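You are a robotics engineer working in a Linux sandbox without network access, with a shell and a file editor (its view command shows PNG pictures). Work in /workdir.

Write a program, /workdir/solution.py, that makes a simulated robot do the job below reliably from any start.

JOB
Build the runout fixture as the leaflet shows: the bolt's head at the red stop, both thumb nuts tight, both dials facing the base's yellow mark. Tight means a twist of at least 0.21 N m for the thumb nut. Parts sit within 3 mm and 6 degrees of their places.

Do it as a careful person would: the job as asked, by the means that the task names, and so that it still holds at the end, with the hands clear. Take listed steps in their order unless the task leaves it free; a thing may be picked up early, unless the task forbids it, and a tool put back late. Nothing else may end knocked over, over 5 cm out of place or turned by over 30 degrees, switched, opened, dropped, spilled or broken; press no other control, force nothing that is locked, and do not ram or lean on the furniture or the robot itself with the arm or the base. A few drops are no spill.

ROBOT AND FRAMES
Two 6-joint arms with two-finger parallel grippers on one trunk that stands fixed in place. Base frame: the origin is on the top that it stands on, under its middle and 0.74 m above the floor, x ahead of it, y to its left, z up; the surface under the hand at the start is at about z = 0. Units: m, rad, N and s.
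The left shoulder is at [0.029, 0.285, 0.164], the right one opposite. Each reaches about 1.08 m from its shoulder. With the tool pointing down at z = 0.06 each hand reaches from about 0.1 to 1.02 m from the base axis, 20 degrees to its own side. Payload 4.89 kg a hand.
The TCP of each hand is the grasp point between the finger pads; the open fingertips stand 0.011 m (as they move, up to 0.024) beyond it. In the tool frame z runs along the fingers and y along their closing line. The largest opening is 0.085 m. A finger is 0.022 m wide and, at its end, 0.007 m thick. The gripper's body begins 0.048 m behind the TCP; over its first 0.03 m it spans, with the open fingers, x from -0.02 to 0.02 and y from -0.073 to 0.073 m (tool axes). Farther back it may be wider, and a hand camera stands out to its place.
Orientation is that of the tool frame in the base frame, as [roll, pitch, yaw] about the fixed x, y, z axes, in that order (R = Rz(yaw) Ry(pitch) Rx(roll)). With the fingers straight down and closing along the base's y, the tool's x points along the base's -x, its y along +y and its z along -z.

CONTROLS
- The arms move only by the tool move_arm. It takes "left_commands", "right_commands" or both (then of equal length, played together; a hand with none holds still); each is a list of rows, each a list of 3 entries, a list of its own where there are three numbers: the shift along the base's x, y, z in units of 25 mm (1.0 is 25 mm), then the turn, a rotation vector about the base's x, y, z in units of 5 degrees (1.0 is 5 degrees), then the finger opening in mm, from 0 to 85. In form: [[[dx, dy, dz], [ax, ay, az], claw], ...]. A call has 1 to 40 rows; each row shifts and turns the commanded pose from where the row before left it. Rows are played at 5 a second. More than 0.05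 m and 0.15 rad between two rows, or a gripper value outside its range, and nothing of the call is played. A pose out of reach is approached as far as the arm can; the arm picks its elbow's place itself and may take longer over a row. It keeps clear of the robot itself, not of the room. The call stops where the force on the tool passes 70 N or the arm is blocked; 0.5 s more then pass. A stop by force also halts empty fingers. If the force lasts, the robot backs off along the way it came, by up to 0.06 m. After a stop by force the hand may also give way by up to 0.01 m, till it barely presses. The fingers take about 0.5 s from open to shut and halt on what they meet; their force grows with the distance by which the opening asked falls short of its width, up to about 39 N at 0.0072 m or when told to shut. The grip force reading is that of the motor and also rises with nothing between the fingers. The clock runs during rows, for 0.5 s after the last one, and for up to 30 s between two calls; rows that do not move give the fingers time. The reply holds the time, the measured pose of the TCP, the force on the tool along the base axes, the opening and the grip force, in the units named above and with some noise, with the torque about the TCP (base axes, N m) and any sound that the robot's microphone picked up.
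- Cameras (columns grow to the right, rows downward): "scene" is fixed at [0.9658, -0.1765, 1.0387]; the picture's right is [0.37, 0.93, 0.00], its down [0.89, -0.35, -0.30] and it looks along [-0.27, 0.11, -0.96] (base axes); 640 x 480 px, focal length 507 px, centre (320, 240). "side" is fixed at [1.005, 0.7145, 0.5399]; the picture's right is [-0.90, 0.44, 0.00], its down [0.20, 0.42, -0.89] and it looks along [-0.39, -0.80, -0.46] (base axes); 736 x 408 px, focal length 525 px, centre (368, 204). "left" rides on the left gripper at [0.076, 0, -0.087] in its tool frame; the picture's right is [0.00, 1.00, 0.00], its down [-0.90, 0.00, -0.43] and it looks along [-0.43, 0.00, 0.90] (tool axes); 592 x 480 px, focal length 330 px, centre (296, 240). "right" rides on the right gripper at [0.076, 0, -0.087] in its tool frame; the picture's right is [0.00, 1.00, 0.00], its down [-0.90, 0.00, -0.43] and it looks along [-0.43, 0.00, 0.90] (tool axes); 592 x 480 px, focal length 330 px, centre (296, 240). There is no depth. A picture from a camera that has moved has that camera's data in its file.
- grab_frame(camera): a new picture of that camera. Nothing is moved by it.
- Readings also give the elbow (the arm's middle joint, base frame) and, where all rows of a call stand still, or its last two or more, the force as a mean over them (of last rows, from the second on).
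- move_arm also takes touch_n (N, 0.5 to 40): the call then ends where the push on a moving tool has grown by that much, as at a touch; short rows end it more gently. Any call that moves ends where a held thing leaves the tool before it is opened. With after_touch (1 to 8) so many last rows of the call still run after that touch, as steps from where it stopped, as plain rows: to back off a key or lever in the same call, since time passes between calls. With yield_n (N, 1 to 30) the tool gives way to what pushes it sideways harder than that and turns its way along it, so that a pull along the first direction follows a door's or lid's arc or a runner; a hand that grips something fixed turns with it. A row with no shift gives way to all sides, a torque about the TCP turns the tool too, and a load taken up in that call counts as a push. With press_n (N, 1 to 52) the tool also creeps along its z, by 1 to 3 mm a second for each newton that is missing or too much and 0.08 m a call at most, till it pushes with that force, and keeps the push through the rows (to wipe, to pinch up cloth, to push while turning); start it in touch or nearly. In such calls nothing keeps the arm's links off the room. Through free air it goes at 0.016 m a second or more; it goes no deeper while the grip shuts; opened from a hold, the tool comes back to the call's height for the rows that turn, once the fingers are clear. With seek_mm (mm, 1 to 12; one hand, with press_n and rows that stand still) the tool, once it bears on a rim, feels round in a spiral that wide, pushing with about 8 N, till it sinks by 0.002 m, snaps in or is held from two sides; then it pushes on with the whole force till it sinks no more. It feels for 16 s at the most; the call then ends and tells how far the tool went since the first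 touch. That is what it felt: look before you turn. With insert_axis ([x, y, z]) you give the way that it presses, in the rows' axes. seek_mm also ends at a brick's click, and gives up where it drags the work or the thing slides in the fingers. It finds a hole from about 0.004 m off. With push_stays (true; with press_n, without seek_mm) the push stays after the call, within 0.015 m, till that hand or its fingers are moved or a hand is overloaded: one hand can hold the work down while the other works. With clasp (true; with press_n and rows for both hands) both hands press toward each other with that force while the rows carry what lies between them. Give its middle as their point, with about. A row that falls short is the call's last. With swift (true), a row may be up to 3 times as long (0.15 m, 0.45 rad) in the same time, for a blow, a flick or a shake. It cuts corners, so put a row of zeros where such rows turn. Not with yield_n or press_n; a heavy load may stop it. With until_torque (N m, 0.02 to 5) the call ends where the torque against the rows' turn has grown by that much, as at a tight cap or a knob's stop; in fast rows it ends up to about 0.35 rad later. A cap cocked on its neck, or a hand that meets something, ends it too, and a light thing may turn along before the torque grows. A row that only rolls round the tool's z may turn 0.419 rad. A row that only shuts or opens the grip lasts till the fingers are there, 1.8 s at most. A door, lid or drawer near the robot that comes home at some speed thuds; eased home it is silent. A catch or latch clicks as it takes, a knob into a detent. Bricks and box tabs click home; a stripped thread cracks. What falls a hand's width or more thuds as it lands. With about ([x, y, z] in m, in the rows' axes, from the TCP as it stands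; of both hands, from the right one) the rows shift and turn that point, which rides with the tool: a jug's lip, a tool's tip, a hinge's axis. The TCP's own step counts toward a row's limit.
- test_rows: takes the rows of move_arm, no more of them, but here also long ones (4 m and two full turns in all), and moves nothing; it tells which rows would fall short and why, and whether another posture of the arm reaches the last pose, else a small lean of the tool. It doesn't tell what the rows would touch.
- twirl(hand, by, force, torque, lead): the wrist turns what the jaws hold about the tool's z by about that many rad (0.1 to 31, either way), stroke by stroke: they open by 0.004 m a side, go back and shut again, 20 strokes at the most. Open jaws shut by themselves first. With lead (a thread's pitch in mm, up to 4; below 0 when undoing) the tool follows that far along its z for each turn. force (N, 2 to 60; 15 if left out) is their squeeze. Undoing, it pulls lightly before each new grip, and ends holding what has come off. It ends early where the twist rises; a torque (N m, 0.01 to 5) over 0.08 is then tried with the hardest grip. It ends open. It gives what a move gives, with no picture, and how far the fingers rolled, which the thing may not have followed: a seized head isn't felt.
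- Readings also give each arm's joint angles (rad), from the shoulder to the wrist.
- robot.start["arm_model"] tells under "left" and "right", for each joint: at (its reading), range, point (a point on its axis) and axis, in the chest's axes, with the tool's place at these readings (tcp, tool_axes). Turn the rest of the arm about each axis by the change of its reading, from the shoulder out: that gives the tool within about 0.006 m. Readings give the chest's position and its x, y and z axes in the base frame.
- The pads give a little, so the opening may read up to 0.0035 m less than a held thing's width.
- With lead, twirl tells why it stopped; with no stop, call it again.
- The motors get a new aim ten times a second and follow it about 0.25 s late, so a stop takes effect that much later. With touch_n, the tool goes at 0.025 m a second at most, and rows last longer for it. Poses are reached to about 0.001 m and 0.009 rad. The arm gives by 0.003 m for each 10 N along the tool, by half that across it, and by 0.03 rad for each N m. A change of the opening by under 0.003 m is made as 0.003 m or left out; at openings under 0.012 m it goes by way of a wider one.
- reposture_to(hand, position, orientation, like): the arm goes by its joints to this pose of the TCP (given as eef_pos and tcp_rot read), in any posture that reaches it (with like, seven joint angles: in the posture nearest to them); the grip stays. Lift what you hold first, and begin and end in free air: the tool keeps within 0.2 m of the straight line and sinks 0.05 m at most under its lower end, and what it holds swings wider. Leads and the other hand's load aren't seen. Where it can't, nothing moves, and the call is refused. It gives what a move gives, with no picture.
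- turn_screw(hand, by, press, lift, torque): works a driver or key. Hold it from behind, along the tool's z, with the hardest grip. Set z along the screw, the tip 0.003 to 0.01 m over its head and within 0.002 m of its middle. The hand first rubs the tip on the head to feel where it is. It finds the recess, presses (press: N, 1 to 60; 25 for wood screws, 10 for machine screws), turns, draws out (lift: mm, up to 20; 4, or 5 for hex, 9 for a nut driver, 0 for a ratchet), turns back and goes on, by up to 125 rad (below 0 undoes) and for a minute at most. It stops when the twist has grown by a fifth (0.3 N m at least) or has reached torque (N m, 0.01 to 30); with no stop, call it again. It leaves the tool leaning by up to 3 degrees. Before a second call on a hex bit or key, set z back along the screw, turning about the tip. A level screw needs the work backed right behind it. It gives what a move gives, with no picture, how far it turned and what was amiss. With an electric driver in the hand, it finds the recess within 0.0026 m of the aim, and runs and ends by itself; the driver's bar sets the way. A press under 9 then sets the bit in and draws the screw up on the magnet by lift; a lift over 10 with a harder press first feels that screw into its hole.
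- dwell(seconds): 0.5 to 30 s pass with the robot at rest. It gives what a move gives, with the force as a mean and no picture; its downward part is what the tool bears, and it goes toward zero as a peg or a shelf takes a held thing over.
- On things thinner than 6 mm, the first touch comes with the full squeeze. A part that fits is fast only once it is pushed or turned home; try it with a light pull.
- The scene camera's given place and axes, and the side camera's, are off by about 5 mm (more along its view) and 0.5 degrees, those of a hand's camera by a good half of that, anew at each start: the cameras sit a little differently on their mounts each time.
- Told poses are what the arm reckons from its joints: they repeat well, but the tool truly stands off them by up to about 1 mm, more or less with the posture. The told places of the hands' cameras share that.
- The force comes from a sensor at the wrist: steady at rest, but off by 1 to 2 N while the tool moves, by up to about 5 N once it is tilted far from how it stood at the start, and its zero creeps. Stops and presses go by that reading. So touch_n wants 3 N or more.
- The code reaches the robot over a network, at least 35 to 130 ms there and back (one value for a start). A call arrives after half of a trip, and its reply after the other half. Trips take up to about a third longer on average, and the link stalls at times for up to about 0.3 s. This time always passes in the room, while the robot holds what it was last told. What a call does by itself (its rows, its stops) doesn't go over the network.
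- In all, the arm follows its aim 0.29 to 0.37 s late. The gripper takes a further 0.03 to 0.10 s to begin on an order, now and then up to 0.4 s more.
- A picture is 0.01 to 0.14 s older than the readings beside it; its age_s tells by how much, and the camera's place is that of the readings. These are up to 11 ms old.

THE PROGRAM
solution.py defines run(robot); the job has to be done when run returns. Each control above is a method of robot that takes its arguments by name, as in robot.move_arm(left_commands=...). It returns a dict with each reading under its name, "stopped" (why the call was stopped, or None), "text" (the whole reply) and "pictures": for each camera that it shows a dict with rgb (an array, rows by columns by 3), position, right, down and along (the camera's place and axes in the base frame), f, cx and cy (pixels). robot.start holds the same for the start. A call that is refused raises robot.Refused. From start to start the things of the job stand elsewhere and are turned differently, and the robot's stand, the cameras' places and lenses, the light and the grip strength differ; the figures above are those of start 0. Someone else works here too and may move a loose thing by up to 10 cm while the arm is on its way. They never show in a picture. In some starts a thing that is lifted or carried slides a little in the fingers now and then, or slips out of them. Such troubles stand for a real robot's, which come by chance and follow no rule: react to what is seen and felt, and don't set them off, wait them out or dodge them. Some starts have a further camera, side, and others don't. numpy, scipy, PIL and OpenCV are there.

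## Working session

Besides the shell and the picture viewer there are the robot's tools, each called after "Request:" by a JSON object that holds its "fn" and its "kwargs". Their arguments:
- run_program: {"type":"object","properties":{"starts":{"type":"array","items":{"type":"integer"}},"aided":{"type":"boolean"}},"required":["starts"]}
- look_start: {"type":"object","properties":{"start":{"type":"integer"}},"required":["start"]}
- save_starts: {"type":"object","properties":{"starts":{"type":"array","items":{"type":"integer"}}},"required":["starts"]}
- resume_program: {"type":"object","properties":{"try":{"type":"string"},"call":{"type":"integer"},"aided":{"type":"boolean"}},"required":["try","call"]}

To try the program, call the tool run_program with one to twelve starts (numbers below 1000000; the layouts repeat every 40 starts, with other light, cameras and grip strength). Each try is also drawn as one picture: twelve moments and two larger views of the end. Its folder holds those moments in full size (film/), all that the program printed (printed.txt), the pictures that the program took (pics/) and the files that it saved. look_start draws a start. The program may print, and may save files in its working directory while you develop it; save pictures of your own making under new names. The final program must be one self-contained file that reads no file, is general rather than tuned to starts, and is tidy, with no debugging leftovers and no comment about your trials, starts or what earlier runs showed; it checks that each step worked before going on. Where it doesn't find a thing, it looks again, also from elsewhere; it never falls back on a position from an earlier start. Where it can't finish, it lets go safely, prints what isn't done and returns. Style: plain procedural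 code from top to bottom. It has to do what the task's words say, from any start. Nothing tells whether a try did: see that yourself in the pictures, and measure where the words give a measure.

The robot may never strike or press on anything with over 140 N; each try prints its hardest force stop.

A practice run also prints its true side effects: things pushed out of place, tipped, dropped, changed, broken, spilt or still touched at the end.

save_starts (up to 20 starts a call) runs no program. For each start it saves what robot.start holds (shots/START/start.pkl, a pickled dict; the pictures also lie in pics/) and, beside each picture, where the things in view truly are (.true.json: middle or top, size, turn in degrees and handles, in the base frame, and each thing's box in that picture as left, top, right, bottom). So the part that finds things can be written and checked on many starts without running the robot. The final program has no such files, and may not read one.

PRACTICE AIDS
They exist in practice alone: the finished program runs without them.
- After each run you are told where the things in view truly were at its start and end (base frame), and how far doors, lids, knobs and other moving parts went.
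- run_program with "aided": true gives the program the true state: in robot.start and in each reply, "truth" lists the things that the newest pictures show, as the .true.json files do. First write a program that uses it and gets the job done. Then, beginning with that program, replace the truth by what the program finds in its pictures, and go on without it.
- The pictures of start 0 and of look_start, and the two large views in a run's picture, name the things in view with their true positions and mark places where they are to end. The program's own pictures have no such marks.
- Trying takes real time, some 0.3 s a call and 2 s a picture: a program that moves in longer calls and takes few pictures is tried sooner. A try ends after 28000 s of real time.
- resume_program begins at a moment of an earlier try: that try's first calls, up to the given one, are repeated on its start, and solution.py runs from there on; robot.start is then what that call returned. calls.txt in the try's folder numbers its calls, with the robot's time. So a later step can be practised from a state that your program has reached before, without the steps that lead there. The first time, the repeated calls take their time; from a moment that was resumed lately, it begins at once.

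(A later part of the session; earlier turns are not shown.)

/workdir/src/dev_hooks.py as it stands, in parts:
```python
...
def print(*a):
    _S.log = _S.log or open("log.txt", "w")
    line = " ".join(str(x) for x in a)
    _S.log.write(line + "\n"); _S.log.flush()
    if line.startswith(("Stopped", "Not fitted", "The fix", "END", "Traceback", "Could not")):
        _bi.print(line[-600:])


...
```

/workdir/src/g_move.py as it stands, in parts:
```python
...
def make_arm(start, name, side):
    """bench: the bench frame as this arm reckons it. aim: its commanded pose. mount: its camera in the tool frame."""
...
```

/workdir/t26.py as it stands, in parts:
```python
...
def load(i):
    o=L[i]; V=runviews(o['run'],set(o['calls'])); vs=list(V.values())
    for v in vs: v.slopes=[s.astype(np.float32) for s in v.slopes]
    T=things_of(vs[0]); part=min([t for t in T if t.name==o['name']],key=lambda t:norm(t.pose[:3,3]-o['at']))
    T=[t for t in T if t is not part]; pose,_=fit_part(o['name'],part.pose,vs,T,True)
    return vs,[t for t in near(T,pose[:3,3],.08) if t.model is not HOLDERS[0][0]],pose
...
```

Request:
{"fn": "run_program", "kwargs": {"starts": [2,8,14,1,3,5,6,7,9,10,11,12], "aided": true}}

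```text
start 2: the program ran to its end; ended at 1664 s after 893 calls; force stops 0; side effects: none; picture: runs/020_start2/film.png
truly, at the start (base frame, m): dowel pin middle [0.321, -0.162, 0.017], turned 60.0 degrees; dowel pin middle [0.66, -0.175, 0.006], turned -90.0 degrees; dowel pin middle [0.509, -0.115, 0.027], turned 66.0 degrees; dowel pin middle [0.429, -0.128, 0.027], turned -172.0 degrees; riser block middle [0.544, -0.267, 0.015], turned 29.0 degrees; vee block middle [0.461, -0.297, 0.014], turned 98.0 degrees; riser block middle [0.485, -0.162, 0.016], turned 90.0 degrees; vee block middle [0.68, -0.055, 0.015], turned 14.0 degrees; end stop middle [0.39, -0.162, 0.042], turned 90.0 degrees; long test bolt middle [0.6, 0.1, 0.026], turned 180.0 degrees; gauge bridge middle [0.53, 0.1, 0.024], turned 90.0 degrees; square column middle [0.595, 0.297, 0.065], turned 90.0 degrees; thick washer middle [0.595, 0.365, 0.02], turned 90.0 degrees; square column middle [0.525, 0.297, 0.065], turned 90.0 degrees; thick washer middle [0.525, 0.365, 0.02], turned 90.0 degrees; dial gauge middle [0.367, 0.381, 0.02], turned -67.0 degrees
truly, at the end (base frame, m): dowel pin middle [0.405, 0.162, 0.035], turned 67.0 degrees; dowel pin middle [0.445, 0.162, 0.035], turned 5.0 degrees; dowel pin middle [0.445, 0.039, 0.035], turned 58.0 degrees; dowel pin middle [0.405, 0.039, 0.035], turned -173.0 degrees; riser block middle [0.425, 0.162, 0.036], turned 90.0 degrees; vee block middle [0.425, 0.039, 0.056], turned 90.0 degrees; riser block middle [0.425, 0.039, 0.036], turned 90.0 degrees; vee block middle [0.425, 0.163, 0.056], turned -90.0 degrees; end stop middle [0.425, 0.0, 0.05], turned 92.0 degrees; long test bolt middle [0.425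, 0.093, 0.067], turned -180.0 degrees; gauge bridge middle [0.426, 0.101, 0.106], turned 90.0 degrees; square column middle [0.425, 0.23, 0.073], turned 89.0 degrees; thick washer middle [0.425, 0.231, 0.114], turned 96.0 degrees; square column middle [0.425, -0.03, 0.073], turned -1.0 degrees; thick washer middle [0.426, -0.03, 0.114], turned 102.0 degrees; dial gauge middle [0.426, 0.068, 0.127], turned 90.0 degrees
The fixture is built.
END call 893 t1664 cpu223 setbacks 9 mem 654 cores 2

start 8: the program ran to its end; ended at 1476 s after 770 calls; force stops 0; side effects: none; picture: runs/020_start8/film.png
truly, at the start (base frame, m): dowel pin middle [0.655, 0.016, 0.027], turned 111.0 degrees; dowel pin middle [0.548, -0.525, 0.017], turned -12.0 degrees; dowel pin middle [0.508, -0.291, 0.027], turned 0.0 degrees; dowel pin middle [0.548, -0.323, 0.027], turned -148.0 degrees; riser block middle [0.706, -0.286, 0.011], turned -172.0 degrees; vee block middle [0.611, -0.355, 0.024], turned 175.0 degrees; riser block middle [0.535, -0.362, 0.016], turned 90.0 degrees; vee block middle [0.543, -0.499, 0.015], turned 74.0 degrees; end stop middle [0.44, -0.362, 0.042], turned 90.0 degrees; long test bolt middle [0.65, -0.1, 0.026], turned 180.0 degrees; gauge bridge middle [0.58, -0.1, 0.024], turned 90.0 degrees; square column middle [0.645, 0.097, 0.065], turned 90.0 degrees; thick washer middle [0.645, 0.165, 0.02], turned 90.0 degrees; square column middle [0.575, 0.097, 0.065], turned 90.0 degrees; thick washer middle [0.575, 0.165, 0.02], turned 90.0 degrees; dial gauge middle [0.398, 0.205, 0.019], turned 54.0 degrees
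truly, at the end (base frame, m): dowel pin middle [0.455, -0.038, 0.035], turned 111.0 degrees; dowel pin middle [0.455, -0.162, 0.035], turned 1.0 degrees; dowel pin middle [0.495, -0.162, 0.035], turned -151.0 degrees; riser block middle [0.475, -0.038, 0.036], turned -90.0 degrees; vee block middle [0.475, -0.162, 0.056], turned 90.0 degrees; riser block middle [0.475, -0.162, 0.036], turned 90.0 degrees; vee block middle [0.475, -0.038, 0.056], turned -90.0 degrees; end stop middle [0.475, -0.2, 0.05], turned 95.0 degrees; long test bolt middle [0.475, -0.108, 0.067], turned 180.0 degrees; gauge bridge middle [0.476, -0.101, 0.106], turned 90.0 degrees; square column middle [0.475, 0.03, 0.073], turned 90.0 degrees; thick washer middle [0.475, 0.03, 0.114], turned 100.0 degrees; square column middle [0.475, -0.23, 0.073], turned -180.0 degrees; thick washer middle [0.475, -0.23, 0.114], turned 90.0 degrees; dial gauge middle [0.476, -0.068, 0.127], turned 90.0 degrees; dial gauge middle [0.476, -0.134, 0.127], turned 87.0 degrees
The fixture is built.
END call 770 t1476 cpu241 setbacks 3 mem 654 cores 2

start 14: the program ran to its end; ended at 1198 s after 646 calls; force stops 0; side effects: none; picture: runs/020_start14/film.png
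truly, at the start (base frame, m): dowel pin middle [0.604, -0.328, 0.027], turned -124.0 degrees; dowel pin middle [0.656, -0.362, 0.017], turned 14.0 degrees; dowel pin middle [0.505, -0.315, 0.027], turned -76.0 degrees; dowel pin middle [0.42, -0.295, 0.027], turned 90.0 degrees; riser block middle [0.374, -0.419, 0.016], turned -28.0 degrees; vee block middle [0.632, -0.425, 0.024], turned 146.0 degrees; riser block middle [0.485, -0.362, 0.016], turned 90.0 degrees; vee block middle [0.449, -0.511, 0.014], turned 88.0 degrees; end stop middle [0.39, -0.362, 0.042], turned 90.0 degrees; long test bolt middle [0.6, -0.1, 0.026], turned 180.0 degrees; gauge bridge middle [0.53, -0.1, 0.024], turned 90.0 degrees; square column middle [0.595, 0.097, 0.065], turned 90.0 degrees; thick washer middle [0.595, 0.165, 0.02], turned 90.0 degrees; square column middle [0.525, 0.097, 0.065], turned 90.0 degrees; dial gauge middle [0.542, 0.145, 0.024], turned -165.0 degrees; dial gauge middle [0.471, 0.306, 0.01], turned 154.0 degrees
truly, at the end (base frame, m): dowel pin middle [0.405, -0.038, 0.035], turned -121.0 degrees; dowel pin middle [0.445, -0.038, 0.035], turned 8.0 degrees; dowel pin middle [0.445, -0.162, 0.035], turned -74.0 degrees; dowel pin middle [0.405, -0.162, 0.035], turned 84.0 degrees; riser block middle [0.425, -0.038, 0.036], turned 90.0 degrees; vee block middle [0.426, -0.162, 0.056], turned 90.0 degrees; riser block middle [0.425, -0.162, 0.036], turned 90.0 degrees; vee block middle [0.425, -0.038, 0.056], turned 90.0 degrees; end stop middle [0.425, -0.2, 0.05], turned 93.0 degrees; long test bolt middle [0.425, -0.107, 0.067], turned -180.0 degrees; gauge bridge middle [0.426, -0.1, 0.106], turned 90.0 degrees; square column middle [0.425,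 0.03, 0.073], turned 90.0 degrees; thick washer middle [0.425, -0.231, 0.114], turned 92.0 degrees; square column middle [0.425, -0.23, 0.073], turned -1.0 degrees; thick washer middle [0.425, 0.029, 0.114], turned 133.0 degrees; dial gauge middle [0.426, -0.067, 0.127], turned 91.0 degrees
The fixture is built.
END call 646 t1198 cpu160 setbacks 0 mem 655 cores 2

start 1: the program did not end by itself; ended at 86 s after 70 calls; force stops 0; side effects: none; picture: runs/020_start1/film.png
truly, at the start (base frame, m): dowel pin middle [0.434, -0.289, 0.017], turned 122.0 degrees; dowel pin middle [0.67, 0.201, 0.006], turned -93.0 degrees; dowel pin middle [0.493, -0.117, 0.027], turned -85.0 degrees; dowel pin middle [0.442, -0.122, 0.027], turned 63.0 degrees; riser block middle [0.622, -0.036, 0.016], turned 90.0 degrees; vee block middle [0.645, -0.291, 0.014], turned 147.0 degrees; riser block middle [0.472, -0.179, 0.016], turned 23.0 degrees; vee block middle [0.478, -0.306, 0.014], turned -165.0 degrees; end stop middle [0.39, -0.162, 0.042], turned 90.0 degrees; long test bolt middle [0.6, 0.1, 0.026], turned 180.0 degrees; gauge bridge middle [0.53, 0.1, 0.024], turned 90.0 degrees; square column middle [0.595, 0.297, 0.065], turned 90.0 degrees; thick washer middle [0.595, 0.365, 0.02], turned 90.0 degrees; square column middle [0.525, 0.297, 0.065], turned 90.0 degrees; thick washer middle [0.525, 0.365, 0.02], turned 90.0 degrees; dial gauge middle [0.643, 0.528, 0.01], turned 130.0 degrees
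truly, at the end (base frame, m): dowel pin middle [0.434, -0.289, 0.017], turned 122.0 degrees; dowel pin middle [0.67, 0.201, 0.006], turned -93.0 degrees; dowel pin middle [0.493, -0.117, 0.027], turned -85.0 degrees; dowel pin middle [0.442, -0.122, 0.027], turned 63.0 degrees; riser block middle [0.622, -0.036, 0.016], turned 90.0 degrees; vee block middle [0.645, -0.291, 0.014], turned 147.0 degrees; riser block middle [0.472, -0.179, 0.016], turned 23.0 degrees; vee block middle [0.478, -0.306, 0.014], turned -165.0 degrees; end stop middle [0.39, -0.162, 0.042], turned 90.0 degrees; long test bolt middle [0.6, 0.1, 0.026], turned 180.0 degrees; gauge bridge middle [0.53, 0.1, 0.024], turned 90.0 degrees; square column middle [0.595, 0.297, 0.065], turned 90.0 degrees; thick washer middle [0.595, 0.365, 0.02], turned 90.0 degrees; square column middle [0.525, 0.297, 0.065], turned 90.0 degrees; thick washer middle [0.525, 0.365, 0.02], turned 90.0 degrees; dial gauge middle [0.643, 0.528, 0.01], turned 130.0 degrees

start 3: the program did not end by itself; ended at 96 s after 77 calls; force stops 0; side effects: none; picture: runs/020_start3/film.png
truly, at the start (base frame, m): dowel pin middle [0.416, -0.182, 0.027], turned 103.0 degrees; dowel pin middle [0.63, -0.041, 0.027], turned -80.0 degrees; dowel pin middle [0.446, -0.085, 0.027], turned -161.0 degrees; dowel pin middle [0.421, -0.154, 0.027], turned -87.0 degrees; riser block middle [0.509, -0.328, 0.006], turned -109.0 degrees; vee block middle [0.563, -0.25, 0.024], turned 14.0 degrees; riser block middle [0.485, -0.162, 0.016], turned 90.0 degrees; vee block middle [0.322, -0.18, 0.02], turned -124.0 degrees; end stop middle [0.39, -0.162, 0.042], turned 90.0 degrees; long test bolt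 middle [0.6, 0.1, 0.026], turned 180.0 degrees; gauge bridge middle [0.53, 0.1, 0.024], turned 90.0 degrees; square column middle [0.595, 0.297, 0.065], turned 90.0 degrees; thick washer middle [0.595, 0.365, 0.02], turned 90.0 degrees; square column middle [0.525, 0.297, 0.065], turned 90.0 degrees; thick washer middle [0.525, 0.365, 0.02], turned 90.0 degrees; dial gauge middle [0.354, 0.405, 0.02], turned 14.0 degrees
truly, at the end (base frame, m): dowel pin middle [0.416, -0.182, 0.027], turned 103.0 degrees; dowel pin middle [0.63, -0.041, 0.027], turned -80.0 degrees; dowel pin middle [0.446, -0.085, 0.027], turned -161.0 degrees; dowel pin middle [0.421, -0.154, 0.027], turned -87.0 degrees; riser block middle [0.509, -0.328, 0.006], turned -109.0 degrees; vee block middle [0.563, -0.25, 0.024], turned 14.0 degrees; riser block middle [0.485, -0.162, 0.016], turned 90.0 degrees; vee block middle [0.322, -0.18, 0.02], turned -124.0 degrees; end stop middle [0.39, -0.162, 0.042], turned 90.0 degrees; long test bolt middle [0.6, 0.1, 0.026], turned 180.0 degrees; gauge bridge middle [0.53, 0.1, 0.024], turned 90.0 degrees; square column middle [0.595, 0.297, 0.065], turned 90.0 degrees; thick washer middle [0.595, 0.365, 0.02], turned 90.0 degrees; square column middle [0.525, 0.297, 0.065], turned 90.0 degrees; thick washer middle [0.525, 0.365, 0.02], turned 90.0 degrees; dial gauge middle [0.354, 0.405, 0.02], turned 14.0 degrees

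start 5: the program ran to its end; ended at 1122 s after 610 calls; force stops 0; side effects: none; picture: runs/020_start5/film.png
truly, at the start (base frame, m): dowel pin middle [0.334, -0.161, 0.017], turned -149.0 degrees; dowel pin middle [0.33, -0.226, 0.017], turned 5.0 degrees; dowel pin middle [0.48, -0.095, 0.027], turned 90.0 degrees; dowel pin middle [0.484, -0.121, 0.027], turned -16.0 degrees; riser block middle [0.552, -0.324, 0.006], turned 113.0 degrees; vee block middle [0.659, -0.237, 0.02], turned 162.0 degrees; riser block middle [0.485, -0.162, 0.016], turned 90.0 degrees; vee block middle [0.418, -0.272, 0.022], turned -17.0 degrees; end stop middle [0.39, -0.162, 0.042], turned 90.0 degrees; long test bolt middle [0.6, 0.1, 0.026], turned 180.0 degrees; gauge bridge middle [0.53, 0.1, 0.024], turned 90.0 degrees; square column middle [0.595, 0.297, 0.065], turned 90.0 degrees; thick washer middle [0.595, 0.365, 0.02], turned 90.0 degrees; square column middle [0.525, 0.297, 0.065], turned 90.0 degrees; thick washer middle [0.525, 0.365, 0.02], turned 90.0 degrees; dial gauge middle [0.614, 0.233, 0.02], turned -80.0 degrees
truly, at the end (base frame, m): dowel pin middle [0.405, 0.162, 0.035], turned -144.0 degrees; dowel pin middle [0.445, 0.162, 0.035], turned 11.0 degrees; dowel pin middle [0.405, 0.038, 0.035], turned 83.0 degrees; dowel pin middle [0.445, 0.038, 0.035], turned -18.0 degrees; riser block middle [0.425, 0.163, 0.036], turned 90.0 degrees; vee block middle [0.425, 0.163, 0.056], turned 90.0 degrees; riser block middle [0.425, 0.038, 0.036], turned 90.0 degrees; vee block middle [0.425, 0.038, 0.056], turned -90.0 degrees; end stop middle [0.425, 0.0, 0.05], turned 91.0 degrees; long test bolt middle [0.425, 0.093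, 0.067], turned -180.0 degrees; gauge bridge middle [0.425, 0.1, 0.106], turned 90.0 degrees; square column middle [0.425, 0.23, 0.073], turned 90.0 degrees; thick washer middle [0.425, 0.23, 0.114], turned 99.0 degrees; square column middle [0.425, -0.03, 0.073], turned 178.0 degrees; thick washer middle [0.425, -0.03, 0.114], turned 79.0 degrees; dial gauge middle [0.41, 0.324, 0.065], turned 0.0 degrees
Stopped: dev: too many setbacks.
Not fitted: nut, dial, dial.
END call 610 t1121 cpu242 setbacks 11 mem 654 cores 2

start 6: the program ran to its end; ended at 1045 s after 587 calls; force stops 0; side effects: none; picture: runs/020_start6/film.png
truly, at the start (base frame, m): dowel pin middle [0.489, -0.399, 0.027], turned 84.0 degrees; dowel pin middle [0.712, -0.42, 0.017], turned 168.0 degrees; dowel pin middle [0.569, -0.316, 0.027], turned 7.0 degrees; dowel pin middle [0.444, -0.327, 0.027], turned 17.0 degrees; riser block middle [0.635, -0.362, 0.016], turned 90.0 degrees; vee block middle [0.627, -0.497, 0.014], turned -105.0 degrees; riser block middle [0.5, -0.333, 0.016], turned -154.0 degrees; vee block middle [0.499, -0.499, 0.014], turned -171.0 degrees; end stop middle [0.44, -0.362, 0.042], turned 90.0 degrees; long test bolt middle [0.65, -0.1, 0.026], turned 180.0 degrees; gauge bridge middle [0.58, -0.1, 0.024], turned 90.0 degrees; square column middle [0.645, 0.097, 0.065], turned 90.0 degrees; thick washer middle [0.645, 0.165, 0.02], turned 90.0 degrees; square column middle [0.575, 0.097, 0.065], turned 90.0 degrees; thick washer middle [0.575, 0.165, 0.02], turned 90.0 degrees; dial gauge middle [0.396, 0.189, 0.019], turned 59.0 degrees
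truly, at the end (base frame, m): dowel pin middle [0.455, -0.038, 0.035], turned 85.0 degrees; dowel pin middle [0.495, -0.038, 0.035], turned 163.0 degrees; dowel pin middle [0.495, -0.162, 0.035], turned 4.0 degrees; dowel pin middle [0.455, -0.162, 0.035], turned 23.0 degrees; riser block middle [0.475, -0.038, 0.036], turned 90.0 degrees; vee block middle [0.475, -0.038, 0.056], turned -90.0 degrees; riser block middle [0.475, -0.162, 0.036], turned 90.0 degrees; vee block middle [0.475, -0.163, 0.056], turned -90.0 degrees; end stop middle [0.475, -0.2, 0.05], turned 91.0 degrees; long test bolt middle [0.475, -0.108, 0.067], turned 180.0 degrees; gauge bridge middle [0.475, -0.099, 0.106], turned 90.0 degrees; square column middle [0.475, 0.03, 0.073], turned 88.0 degrees; thick washer middle [0.475, 0.031, 0.114], turned 84.0 degrees; square column middle [0.475, -0.23, 0.073], turned -2.0 degrees; thick washer middle [0.475, -0.229, 0.114], turned 80.0 degrees; dial gauge middle [0.476, -0.066, 0.127], turned 90.0 degrees
The fixture is built.
END call 587 t1045 cpu173 setbacks 0 mem 653 cores 2

start 7: the program ran to its end; ended at 1244 s after 672 calls; force stops 0; side effects: none; picture: runs/020_start7/film.png
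truly, at the start (base frame, m): dowel pin middle [0.475, -0.279, 0.027], turned 131.0 degrees; dowel pin middle [0.644, -0.35, 0.017], turned 20.0 degrees; dowel pin middle [0.542, -0.168, 0.027], turned 34.0 degrees; dowel pin middle [0.441, -0.181, 0.027], turned 158.0 degrees; riser block middle [0.672, -0.09, 0.016], turned -151.0 degrees; vee block middle [0.608, -0.293, 0.024], turned 123.0 degrees; riser block middle [0.502, -0.221, 0.016], turned -51.0 degrees; vee block middle [0.379, -0.269, 0.02], turned 162.0 degrees; end stop middle [0.44, -0.212, 0.042], turned 90.0 degrees; long test bolt middle [0.65, 0.05, 0.026], turned 180.0 degrees; gauge bridge middle [0.58, 0.05, 0.024], turned 90.0 degrees; square column middle [0.645, 0.247, 0.065], turned 90.0 degrees; thick washer middle [0.645, 0.315, 0.02], turned 90.0 degrees; square column middle [0.575, 0.247, 0.065], turned 90.0 degrees; thick washer middle [0.575, 0.315, 0.02], turned 90.0 degrees; dial gauge middle [0.51, 0.321, 0.02], turned -139.0 degrees
truly, at the end (base frame, m): dowel pin middle [0.455, 0.112, 0.035], turned 134.0 degrees; dowel pin middle [0.495, 0.112, 0.035], turned 12.0 degrees; dowel pin middle [0.496, -0.012, 0.035], turned 32.0 degrees; dowel pin middle [0.455, -0.012, 0.035], turned 153.0 degrees; riser block middle [0.475, 0.112, 0.036], turned -90.0 degrees; vee block middle [0.475, -0.012, 0.056], turned 90.0 degrees; riser block middle [0.475, -0.012, 0.036], turned -90.0 degrees; vee block middle [0.475, 0.112, 0.056], turned 90.0 degrees; end stop middle [0.475, -0.05, 0.05], turned 86.0 degrees; long test bolt middle [0.475, 0.043, 0.067], turned 180.0 degrees; gauge bridge middle [0.476, 0.049, 0.106], turned 90.0 degrees; square column middle [0.475, 0.18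, 0.073], turned 90.0 degrees; thick washer middle [0.476, 0.18, 0.114], turned 105.0 degrees; square column middle [0.475, -0.08, 0.073], turned 180.0 degrees; thick washer middle [0.476, -0.08, 0.114], turned 78.0 degrees; dial gauge middle [0.476, 0.016, 0.127], turned 89.0 degrees
The fixture is built.
END call 672 t1244 cpu204 setbacks 1 mem 647 cores 2

start 9: the program ran to its end; ended at 10 s after 6 calls; force stops 0; side effects: none; picture: runs/020_start9/film.png
truly, at the start (base frame, m): dowel pin middle [0.662, -0.148, 0.017], turned 17.0 degrees; dowel pin middle [0.304, -0.21, 0.017], turned 164.0 degrees; dowel pin middle [0.503, -0.065, 0.027], turned 158.0 degrees; dowel pin middle [0.42, -0.095, 0.027], turned 90.0 degrees; riser block middle [0.49, -0.313, 0.006], turned -129.0 degrees; vee block middle [0.639, -0.04, 0.024], turned -58.0 degrees; riser block middle [0.47, -0.166, 0.016], turned 31.0 degrees; vee block middle [0.575, -0.197, 0.024], turned -159.0 degrees; end stop middle [0.39, -0.162, 0.042], turned 90.0 degrees; long test bolt middle [0.6, 0.1, 0.026], turned -180.0 degrees; gauge bridge middle [0.53, 0.1, 0.024], turned 90.0 degrees; square column middle [0.595, 0.297, 0.065], turned 90.0 degrees; thick washer middle [0.595, 0.365, 0.02], turned 90.0 degrees; square column middle [0.525, 0.297, 0.065], turned 90.0 degrees; thick washer middle [0.526, 0.365, 0.02], turned 100.0 degrees; dial gauge middle [0.481, 0.38, 0.02], turned 130.0 degrees
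truly, at the end (base frame, m): dowel pin middle [0.662, -0.148, 0.017], turned 17.0 degrees; dowel pin middle [0.304, -0.21, 0.017], turned 164.0 degrees; dowel pin middle [0.503, -0.065, 0.027], turned 158.0 degrees; dowel pin middle [0.42, -0.095, 0.027], turned 90.0 degrees; riser block middle [0.49, -0.313, 0.006], turned -129.0 degrees; vee block middle [0.639, -0.04, 0.024], turned -58.0 degrees; riser block middle [0.47, -0.166, 0.016], turned 31.0 degrees; vee block middle [0.575, -0.197, 0.024], turned -159.0 degrees; end stop middle [0.39, -0.162, 0.042], turned 90.0 degrees; long test bolt middle [0.6, 0.1, 0.026], turned -180.0 degrees; gauge bridge middle [0.53, 0.1, 0.024], turned 90.0 degrees; square column middle [0.595, 0.297, 0.065], turned 90.0 degrees; thick washer middle [0.595, 0.365, 0.02], turned 90.0 degrees; square column middle [0.525, 0.297, 0.065], turned 90.0 degrees; thick washer middle [0.526, 0.365, 0.02], turned 100.0 degrees; dial gauge middle [0.481, 0.38, 0.02], turned 130.0 degrees
Stopped: the left arm did not get there (stopped in row 8 (left hand): the arm was blocked; the commanded pose is now the measured one).
Not fitted: dowel, dowel, dowel, dowel, riser, riser, vee, vee, stop, bolt, column, column, bridge, washer, washer, nut, nut, dial, dial.
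END call 6 t10 cpu1 setbacks 0 mem 170 cores 2

start 10: the program did not end by itself; ended at 114 s after 77 calls; force stops 0; side effects: none; picture: runs/020_start10/film.png
truly, at the start (base frame, m): dowel pin middle [0.367, -0.306, 0.027], turned -31.0 degrees; dowel pin middle [0.559, -0.493, 0.017], turned -41.0 degrees; dowel pin middle [0.5, -0.278, 0.027], turned 63.0 degrees; dowel pin middle [0.425, -0.373, 0.027], turned 121.0 degrees; riser block middle [0.218, -0.387, 0.006], turned 158.0 degrees; vee block middle [0.476, -0.525, 0.014], turned -86.0 degrees; riser block middle [0.485, -0.362, 0.016], turned 90.0 degrees; vee block middle [0.631, -0.339, 0.024], turned 161.0 degrees; end stop middle [0.39, -0.362, 0.042], turned 90.0 degrees; long test bolt middle [0.601, -0.1, 0.026], turned -180.0 degrees; gauge bridge middle [0.53, -0.1, 0.024], turned 90.0 degrees; square column middle [0.595, 0.097, 0.065], turned 90.0 degrees; thick washer middle [0.595, 0.165, 0.02], turned 90.0 degrees; square column middle [0.525, 0.097, 0.065], turned 90.0 degrees; thick washer middle [0.525, 0.165, 0.02], turned 90.0 degrees; dial gauge middle [0.617, 0.261, 0.02], turned -83.0 degrees
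truly, at the end (base frame, m): dowel pin middle [0.367, -0.306, 0.027], turned -31.0 degrees; dowel pin middle [0.559, -0.493, 0.017], turned -41.0 degrees; dowel pin middle [0.5, -0.278, 0.027], turned 63.0 degrees; dowel pin middle [0.425, -0.373, 0.027], turned 121.0 degrees; riser block middle [0.218, -0.387, 0.006], turned 158.0 degrees; vee block middle [0.476, -0.525, 0.014], turned -86.0 degrees; riser block middle [0.485, -0.362, 0.016], turned 90.0 degrees; vee block middle [0.631, -0.339, 0.024], turned 161.0 degrees; end stop middle [0.39, -0.362, 0.042], turned 90.0 degrees; long test bolt middle [0.601, -0.1, 0.026], turned -180.0 degrees; gauge bridge middle [0.53, -0.1, 0.024], turned 90.0 degrees; square column middle [0.595, 0.097, 0.065], turned 90.0 degrees; thick washer middle [0.595, 0.165, 0.02], turned 90.0 degrees; square column middle [0.525, 0.097, 0.065], turned 90.0 degrees; thick washer middle [0.525, 0.165, 0.02], turned 90.0 degrees; dial gauge middle [0.617, 0.261, 0.02], turned -83.0 degrees

start 11: the program did not end by itself; ended at 96 s after 77 calls; force stops 0; side effects: none; picture: runs/020_start11/film.png
truly, at the start (base frame, m): dowel pin middle [0.561, -0.302, 0.017], turned -86.0 degrees; dowel pin middle [0.486, -0.199, 0.027], turned 161.0 degrees; dowel pin middle [0.501, -0.082, 0.027], turned -65.0 degrees; dowel pin middle [0.42, -0.095, 0.027], turned 90.0 degrees; riser block middle [0.554, -0.161, 0.016], turned -40.0 degrees; vee block middle [0.656, 0.108, 0.019], turned -175.0 degrees; riser block middle [0.449, -0.149, 0.016], turned -66.0 degrees; vee block middle [0.438, -0.286, 0.02], turned -40.0 degrees; end stop middle [0.39, -0.162, 0.042], turned 90.0 degrees; long test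 bolt middle [0.6, 0.1, 0.026], turned 180.0 degrees; gauge bridge middle [0.53, 0.1, 0.024], turned 90.0 degrees; square column middle [0.595, 0.297, 0.065], turned 90.0 degrees; thick washer middle [0.595, 0.365, 0.02], turned 90.0 degrees; square column middle [0.525, 0.297, 0.065], turned 90.0 degrees; thick washer middle [0.525, 0.365, 0.02], turned 90.0 degrees; dial gauge middle [0.642, 0.389, 0.019], turned -93.0 degrees
truly, at the end (base frame, m): dowel pin middle [0.561, -0.302, 0.017], turned -86.0 degrees; dowel pin middle [0.486, -0.199, 0.027], turned 161.0 degrees; dowel pin middle [0.501, -0.082, 0.027], turned -65.0 degrees; dowel pin middle [0.42, -0.095, 0.027], turned 90.0 degrees; riser block middle [0.554, -0.161, 0.016], turned -40.0 degrees; vee block middle [0.656, 0.108, 0.019], turned -175.0 degrees; riser block middle [0.449, -0.149, 0.016], turned -66.0 degrees; vee block middle [0.438, -0.286, 0.02], turned -40.0 degrees; end stop middle [0.39, -0.162, 0.042], turned 90.0 degrees; long test bolt middle [0.6, 0.1, 0.026], turned 180.0 degrees; gauge bridge middle [0.53, 0.1, 0.024], turned 90.0 degrees; square column middle [0.595, 0.297, 0.065], turned 90.0 degrees; thick washer middle [0.595, 0.365, 0.02], turned 90.0 degrees; square column middle [0.525, 0.297, 0.065], turned 90.0 degrees; thick washer middle [0.525, 0.365, 0.02], turned 90.0 degrees; dial gauge middle [0.642, 0.389, 0.019], turned -93.0 degrees

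start 12: the program ran to its end; ended at 1066 s after 585 calls; force stops 0; side effects: none; picture: runs/020_start12/film.png
truly, at the start (base frame, m): dowel pin middle [0.389, -0.394, 0.017], turned 23.0 degrees; dowel pin middle [0.683, -0.119, 0.027], turned -2.0 degrees; dowel pin middle [0.54, -0.18, 0.027], turned 85.0 degrees; dowel pin middle [0.479, -0.226, 0.027], turned 139.0 degrees; riser block middle [0.707, -0.414, 0.012], turned 21.0 degrees; vee block middle [0.611, -0.467, 0.014], turned 38.0 degrees; riser block middle [0.512, -0.308, 0.016], turned -70.0 degrees; vee block middle [0.641, -0.199, 0.024], turned 29.0 degrees; end stop middle [0.44, -0.312, 0.042], turned 90.0 degrees; long test bolt middle [0.651, -0.05, 0.026], turned -180.0 degrees; gauge bridge middle [0.58, -0.05, 0.024], turned 90.0 degrees; square column middle [0.645, 0.147, 0.065], turned 90.0 degrees; thick washer middle [0.645, 0.215, 0.02], turned 90.0 degrees; square column middle [0.575, 0.147, 0.065], turned 90.0 degrees; thick washer middle [0.575, 0.215, 0.02], turned 90.0 degrees; dial gauge middle [0.581, 0.293, 0.02], turned -21.0 degrees
truly, at the end (base frame, m): dowel pin middle [0.495, 0.013, 0.035], turned 43.0 degrees; dowel pin middle [0.455, 0.013, 0.035], turned -3.0 degrees; dowel pin middle [0.455, -0.111, 0.035], turned 80.0 degrees; dowel pin middle [0.496, -0.112, 0.035], turned 119.0 degrees; riser block middle [0.475, 0.012, 0.036], turned 90.0 degrees; vee block middle [0.475, 0.013, 0.056], turned 90.0 degrees; riser block middle [0.475, -0.112, 0.036], turned -89.0 degrees; vee block middle [0.476, -0.112, 0.056], turned 90.0 degrees; end stop middle [0.475, -0.15, 0.05], turned 29.0 degrees; long test bolt middle [0.475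, -0.058, 0.067], turned -180.0 degrees; gauge bridge middle [0.476, -0.051, 0.106], turned 90.0 degrees; square column middle [0.475, 0.08, 0.073], turned 88.0 degrees; thick washer middle [0.475, 0.079, 0.114], turned 84.0 degrees; square column middle [0.475, -0.18, 0.073], turned 178.0 degrees; thick washer middle [0.476, -0.18, 0.114], turned 89.0 degrees; dial gauge middle [0.476, -0.084, 0.127], turned 90.0 degrees
The fixture is built.
END call 585 t1065 cpu144 setbacks 0 mem 646 cores 2
```

```bash
cd /workdir; for s in 1 3 10 11; do echo == $s; cat runs/020_start$s/printed.txt | tail -5; tail -3 runs/020_start$s/log.txt | cut -c1-200; ls runs/020_start$s; done; echo; cat runs/020_start9/log.txt | cut -c1-300; cat runs/020_start9/calls.txt | cut -c1-200; for s in 2 8 5 7; do echo == $s; grep -A1 "Trying" runs/020_start$s/log.txt | grep -v "^--" | paste - - | cut -c1-200; done
```

```text
== 1
calibrated right [0.4 0.1 0. ] [-3.3  1.3  2.7  3.6 -5.5  1.5] 0.7010994112762126
calls.txt
film
film.png
log.txt
pics
printed.txt
solution.py
== 3
calibrated right [ 0.4  0.1 -0. ] [ 2.2 -1.   0.1 -3.4  2.  -7.3] 0.7460243742250461
calibrated left [ 0.4  0.1 -0. ] [ 0.7 -1.3  3.  -0.6 -1.  -1.3] 0.7422235060082054
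calls.txt
film
film.png
log.txt
pics
printed.txt
solution.py
== 10
calibrated right [ 0.4 -0.1 -0. ] [ 2.4  1.8  0.2  6.2 -1.4  2.6] 0.7849371741120439
calibrated left [ 0.4 -0.1 -0. ] [ 0.7 -2.   1.5  7.6  5.4 -2. ] 0.6828990407046857
calls.txt
film
film.png
log.txt
pics
printed.txt
solution.py
== 11
calibrated right [ 0.4  0.1 -0. ] [-0.7 -1.7  0.6 -0.6 -2.4 -9.9] 0.7018157775951993
calibrated left [ 0.4  0.1 -0. ] [ 0.3  0.6  1.   5.2  3.3 -1.4] 0.7307286064621348
calls.txt
film
film.png
log.txt
pics
printed.txt
solution.py

  #1 t2 l n8 {} at[314.2 409.7 411.2] err[ 14.2 -10.3  -8.8] F[ 0.4 -0.3 -0.2] T[6. 5. 1.] g0.0 w85.1 stopped in row 8 (left hand): the arm was blocked; the commanded pose is now the measured one left joints allow a turn about the tool's z of: [2.443, -3.491] the left upper arm leant on something, u
Stopped: the left arm did not get there (stopped in row 8 (left hand): the arm was blocked; the commanded pose is now the measured one).
TRUE dowel pin [ 662. -148.   17.] 0 17
TRUE dowel pin [ 304. -210.   17.] 0 164
TRUE dowel pin [503. -65.  27.] 0 158
TRUE dowel pin [420. -95.  27.] 0 90
TRUE riser block [ 490. -313.    6.] 0 -129
TRUE vee block [639. -40.  24.] 0 -58
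TRUE riser block [ 470. -166.   16.] 0 31
TRUE vee block [ 575. -197.   24.] 0 -159
TRUE end stop [ 390. -162.   42.] 0 90
TRUE long test bolt [600. 100.  26.] 90 -180
TRUE gauge bridge [530. 100.  24.] 0 90
TRUE square column [595. 297.  65.] 0 90
TRUE thick washer [595. 365.  20.] 0 90
TRUE square column [525. 297.  65.] 0 90
TRUE thick washer [526. 365.  20.] 0 100
TRUE dial gauge [481. 380.  20.] 90 130
Not fitted: dowel, dowel, dowel, dowel, riser, riser, vee, vee, stop, bolt, column, column, bridge, washer, washer, nut, nut, dial, dial.
END call 6 t10 cpu1 setbacks 0 mem 170 cores 2
1 2.5 s move_arm
2 5.2 s move_arm
3 6.1 s move_arm
4 7.8 s move_arm
5 9.5 s move_arm
6 9.6 s grab_frame
== 2
Trying again: the dowel slipped out of the fingers.	   (at #209 t403)
Trying again: the riser is not where it was.	   (at #293 t546)
Trying again: the column has turned in the fingers.	   (at #466 t842)
Trying again: the column has turned in the fingers.	   (at #467 t844)
Trying again: the column is not where it was.	   (at #478 t861)
Trying again: the dial does not go into its place.	   (at #655 t1210)
Trying again: the dial is not where it was.	   (at #666 t1227)
Trying again: the dial does not go into its place.	   (at #784 t1452)
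Trying again: the dial is not where it was.	   (at #795 t1470)
== 8
Trying again: the dial lies askew in the fingers.	   (at #534 t1006)
Trying again: the dial is not where it was.	   (at #545 t1025)
Trying again: the dial is not where it was.	   (at #641 t1224)
== 5
Trying again: the bolt has been moved.	   (at #375 t690)
Trying again: the left arm did not get there (there is no free way).	   (at #541 t990)
Trying again: the left arm did not get there (there is no free way).	   (at #548 t1003)
Trying again: the left arm did not get there (there is no free way).	   (at #555 t1016)
Trying again: the left arm did not get there (there is no free way).	   (at #562 t1028)
Trying again: the left arm did not get there (there is no free way).	   (at #569 t1042)
Trying again: the left arm did not get there (there is no free way).	   (at #576 t1055)
Trying again: the left arm did not get there (there is no free way).	   (at #583 t1068)
Trying again: the left arm did not get there (there is no free way).	   (at #590 t1080)
Trying again: the left arm did not get there (there is no free way).	   (at #597 t1093)
Trying again: the left arm did not get there (there is no free way).	   (at #604 t1107)
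== 7
Trying again: the bolt has been moved.	   (at #403 t727)
```

```bash
cd /workdir && head -1 runs/020_start9/log.txt; ls runs/020_start9/film runs/020_start9/pics; python - <<'E'
from dev import *
ims=[Image.open(f'shots/9/pics/{f}') for f in sorted(os.listdir('shots/9/pics')) if f.endswith('.png') and ('scene' in f or 'side' in f)]
print([i.size for i in ims])
E
```

```text
  #1 t2 l n8 {} at[314.2 409.7 411.2] err[ 14.2 -10.3  -8.8] F[ 0.4 -0.3 -0.2] T[6. 5. 1.] g0.0 w85.1 stopped in row 8 (left hand): the arm was blocked; the commanded pose is now the measured one left joints allow a turn about the tool's z of: [2.443, -3.491] the left upper arm leant on something, up to 18 N stops so far: 1 stopped in row 8 (left hand): the arm was blocked; the commanded pose is now the measured one
runs/020_start9/film:
00_0s.png
01_0s.png
02_5s.png
03_5s.png
04_5s.png
05_5s.png
06_10s.png
07_10s.png
08_10s.png
09_10s.png
10_10s.png
11_10s.png

runs/020_start9/pics:
000_left.json
000_left.png
000_right.json
000_right.png
000_scene.json
000_scene.png
000_side.json
000_side.png
007_scene.json
007_scene.png
[(640, 480), (736, 408)]
```

View /workdir/runs/020_start9/film.png

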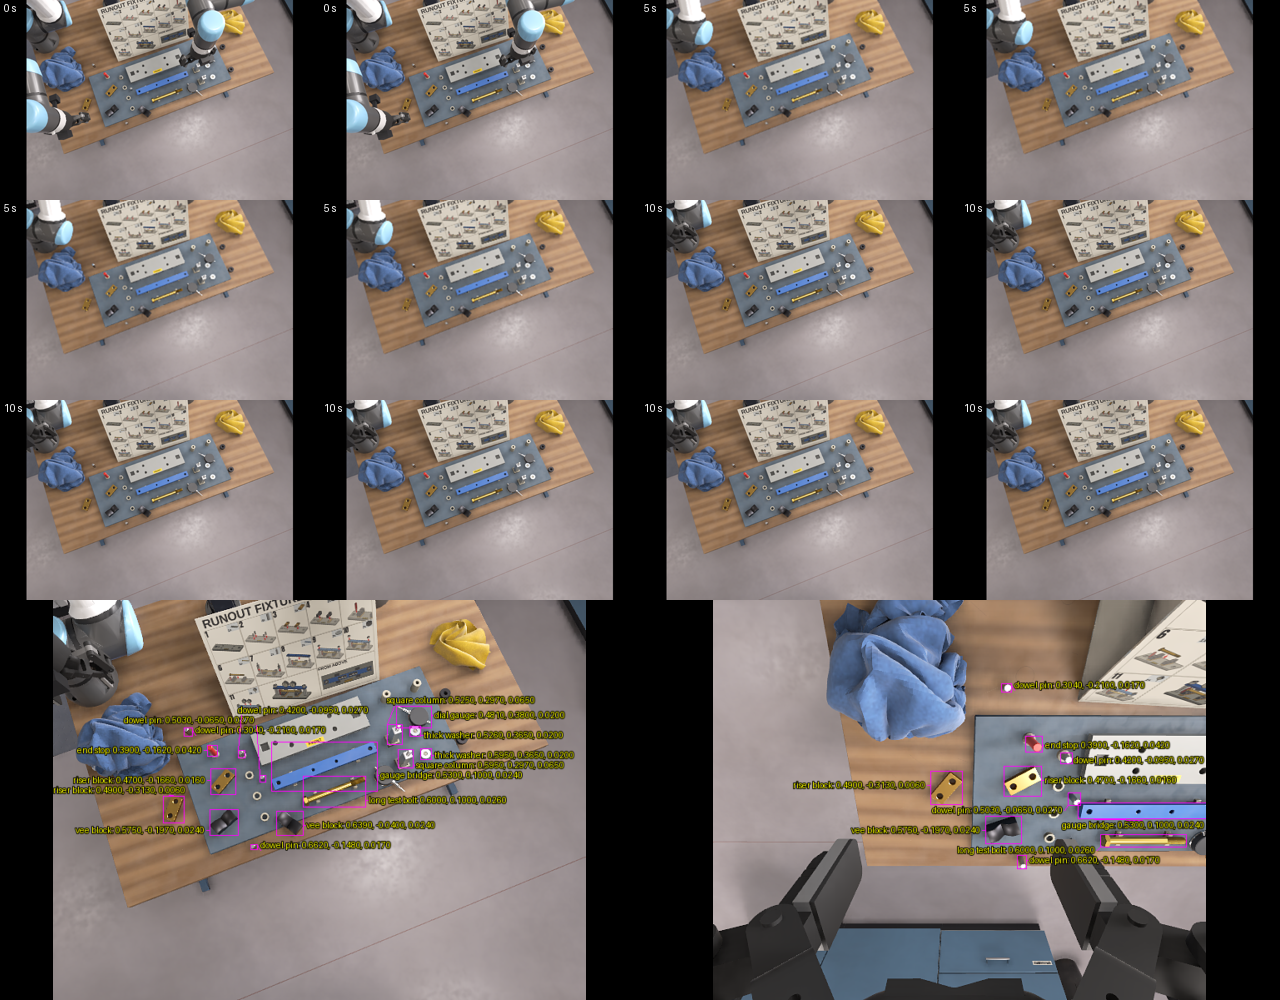

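```bash
cd /workdir && python - <<'E'
from dev import *
ims=[]
for s in (9,2,11,3):
    f=[f for f in glob.glob(f'shots/{s}/pics/*side.png')]
    if f: ims.append(np.array(Image.open(f[0]))[...,:3])
print(len(ims))
while len(ims)<4: ims.append(ims[0]*0)
Image.fromarray(np.vstack([np.hstack(ims[:2]),np.hstack(ims[2:4])])).save('tmp/a.png')
r=tools.load(9); a=make_arm(r,'left',1); print(a.points*1000,a.axes,a.zero,a.chest[:3,3])
E
```

```text
4
[[ 60.  420.    0. ]
 [ 46.2 282.7   0. ]
 [ 46.2 282.7   0. ]
 [ 82.7 410.7 424.4]
 [464.2 372.3 342.7]
 [451.5 246.  342.7]
 [551.1 236.  242.8]] [[ 0.   0.  -1. ]
 [ 0.1  1.   0. ]
 [ 0.   0.   0. ]
 [ 0.1  1.   0. ]
 [-0.1 -1.   0. ]
 [ 1.  -0.1  0. ]
 [-0.  -0.   1. ]] [0.1 0.1 0.  1.7 1.8 1.6 0.1] [-0.   0.   0.2]
```

View /workdir/tmp/a.png

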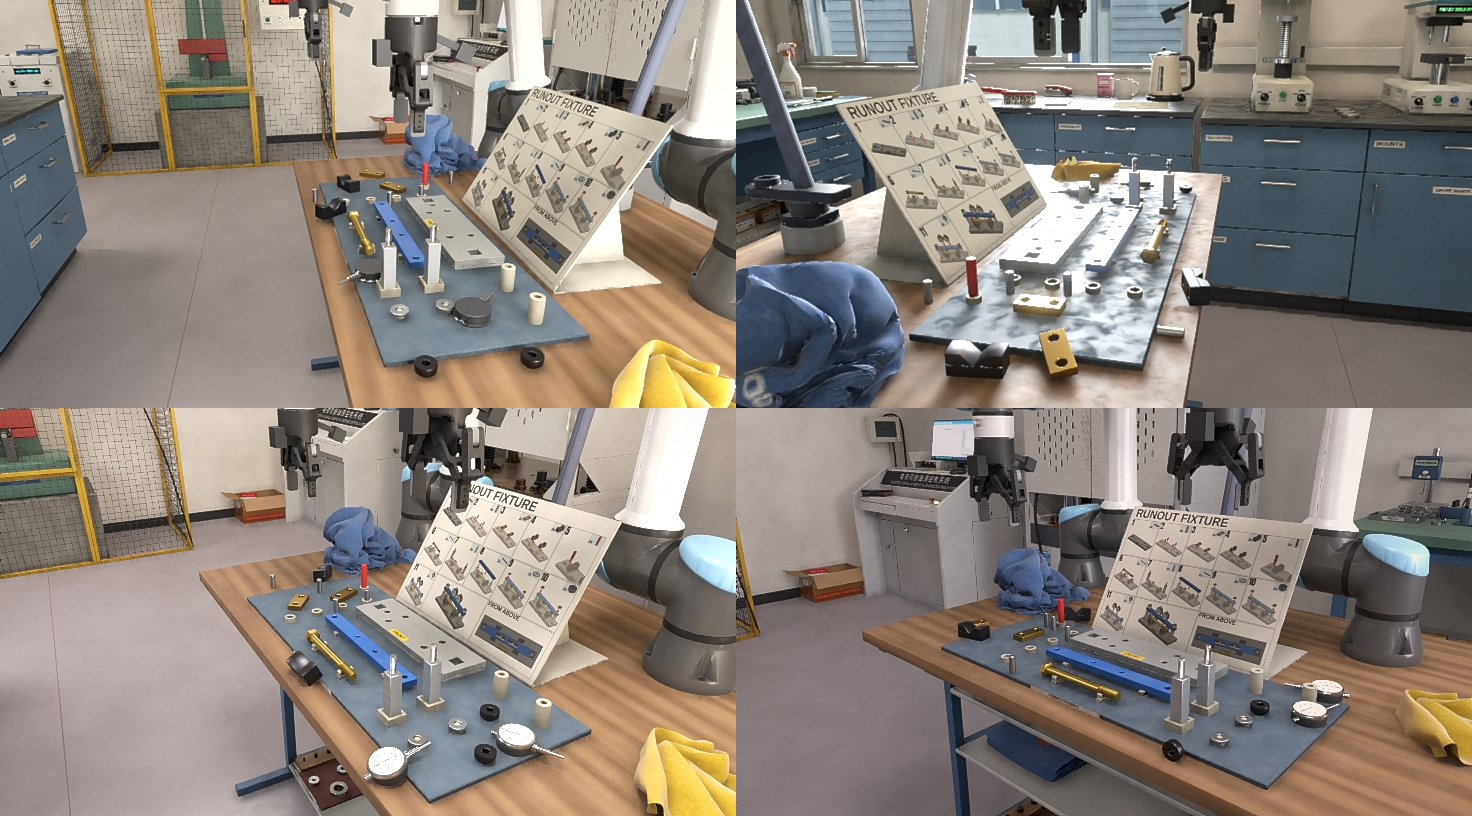

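```bash
cd /workdir; wc -l src/*.py; nproc; free -g; ls runs | tail -30
```

```text
   27 src/a_head.py
  146 src/b_geom.py
  113 src/c_parts.py
  205 src/d_see.py
   35 src/dev_collect.py
  132 src/dev_hooks.py
  220 src/e_find.py
  114 src/f_room.py
  208 src/g_move.py
  151 src/h_plan.py
  283 src/i_carry.py
  204 src/j_job.py
 1838 total
2
               total        used        free      shared  buff/cache   available
Mem:               3           0           3           0           0           3
Swap:              0           0           0
008_start54
009_start49
010_start49
011_start49
012_start49
013_start49
014_start49
015_start49
016_start49
017_start49
018_start0
018_start4
019_start0
019_start14
019_start19
019_start2
019_start4
019_start8
020_start1
020_start10
020_start11
020_start12
020_start14
020_start2
020_start3
020_start5
020_start6
020_start7
020_start8
020_start9
```

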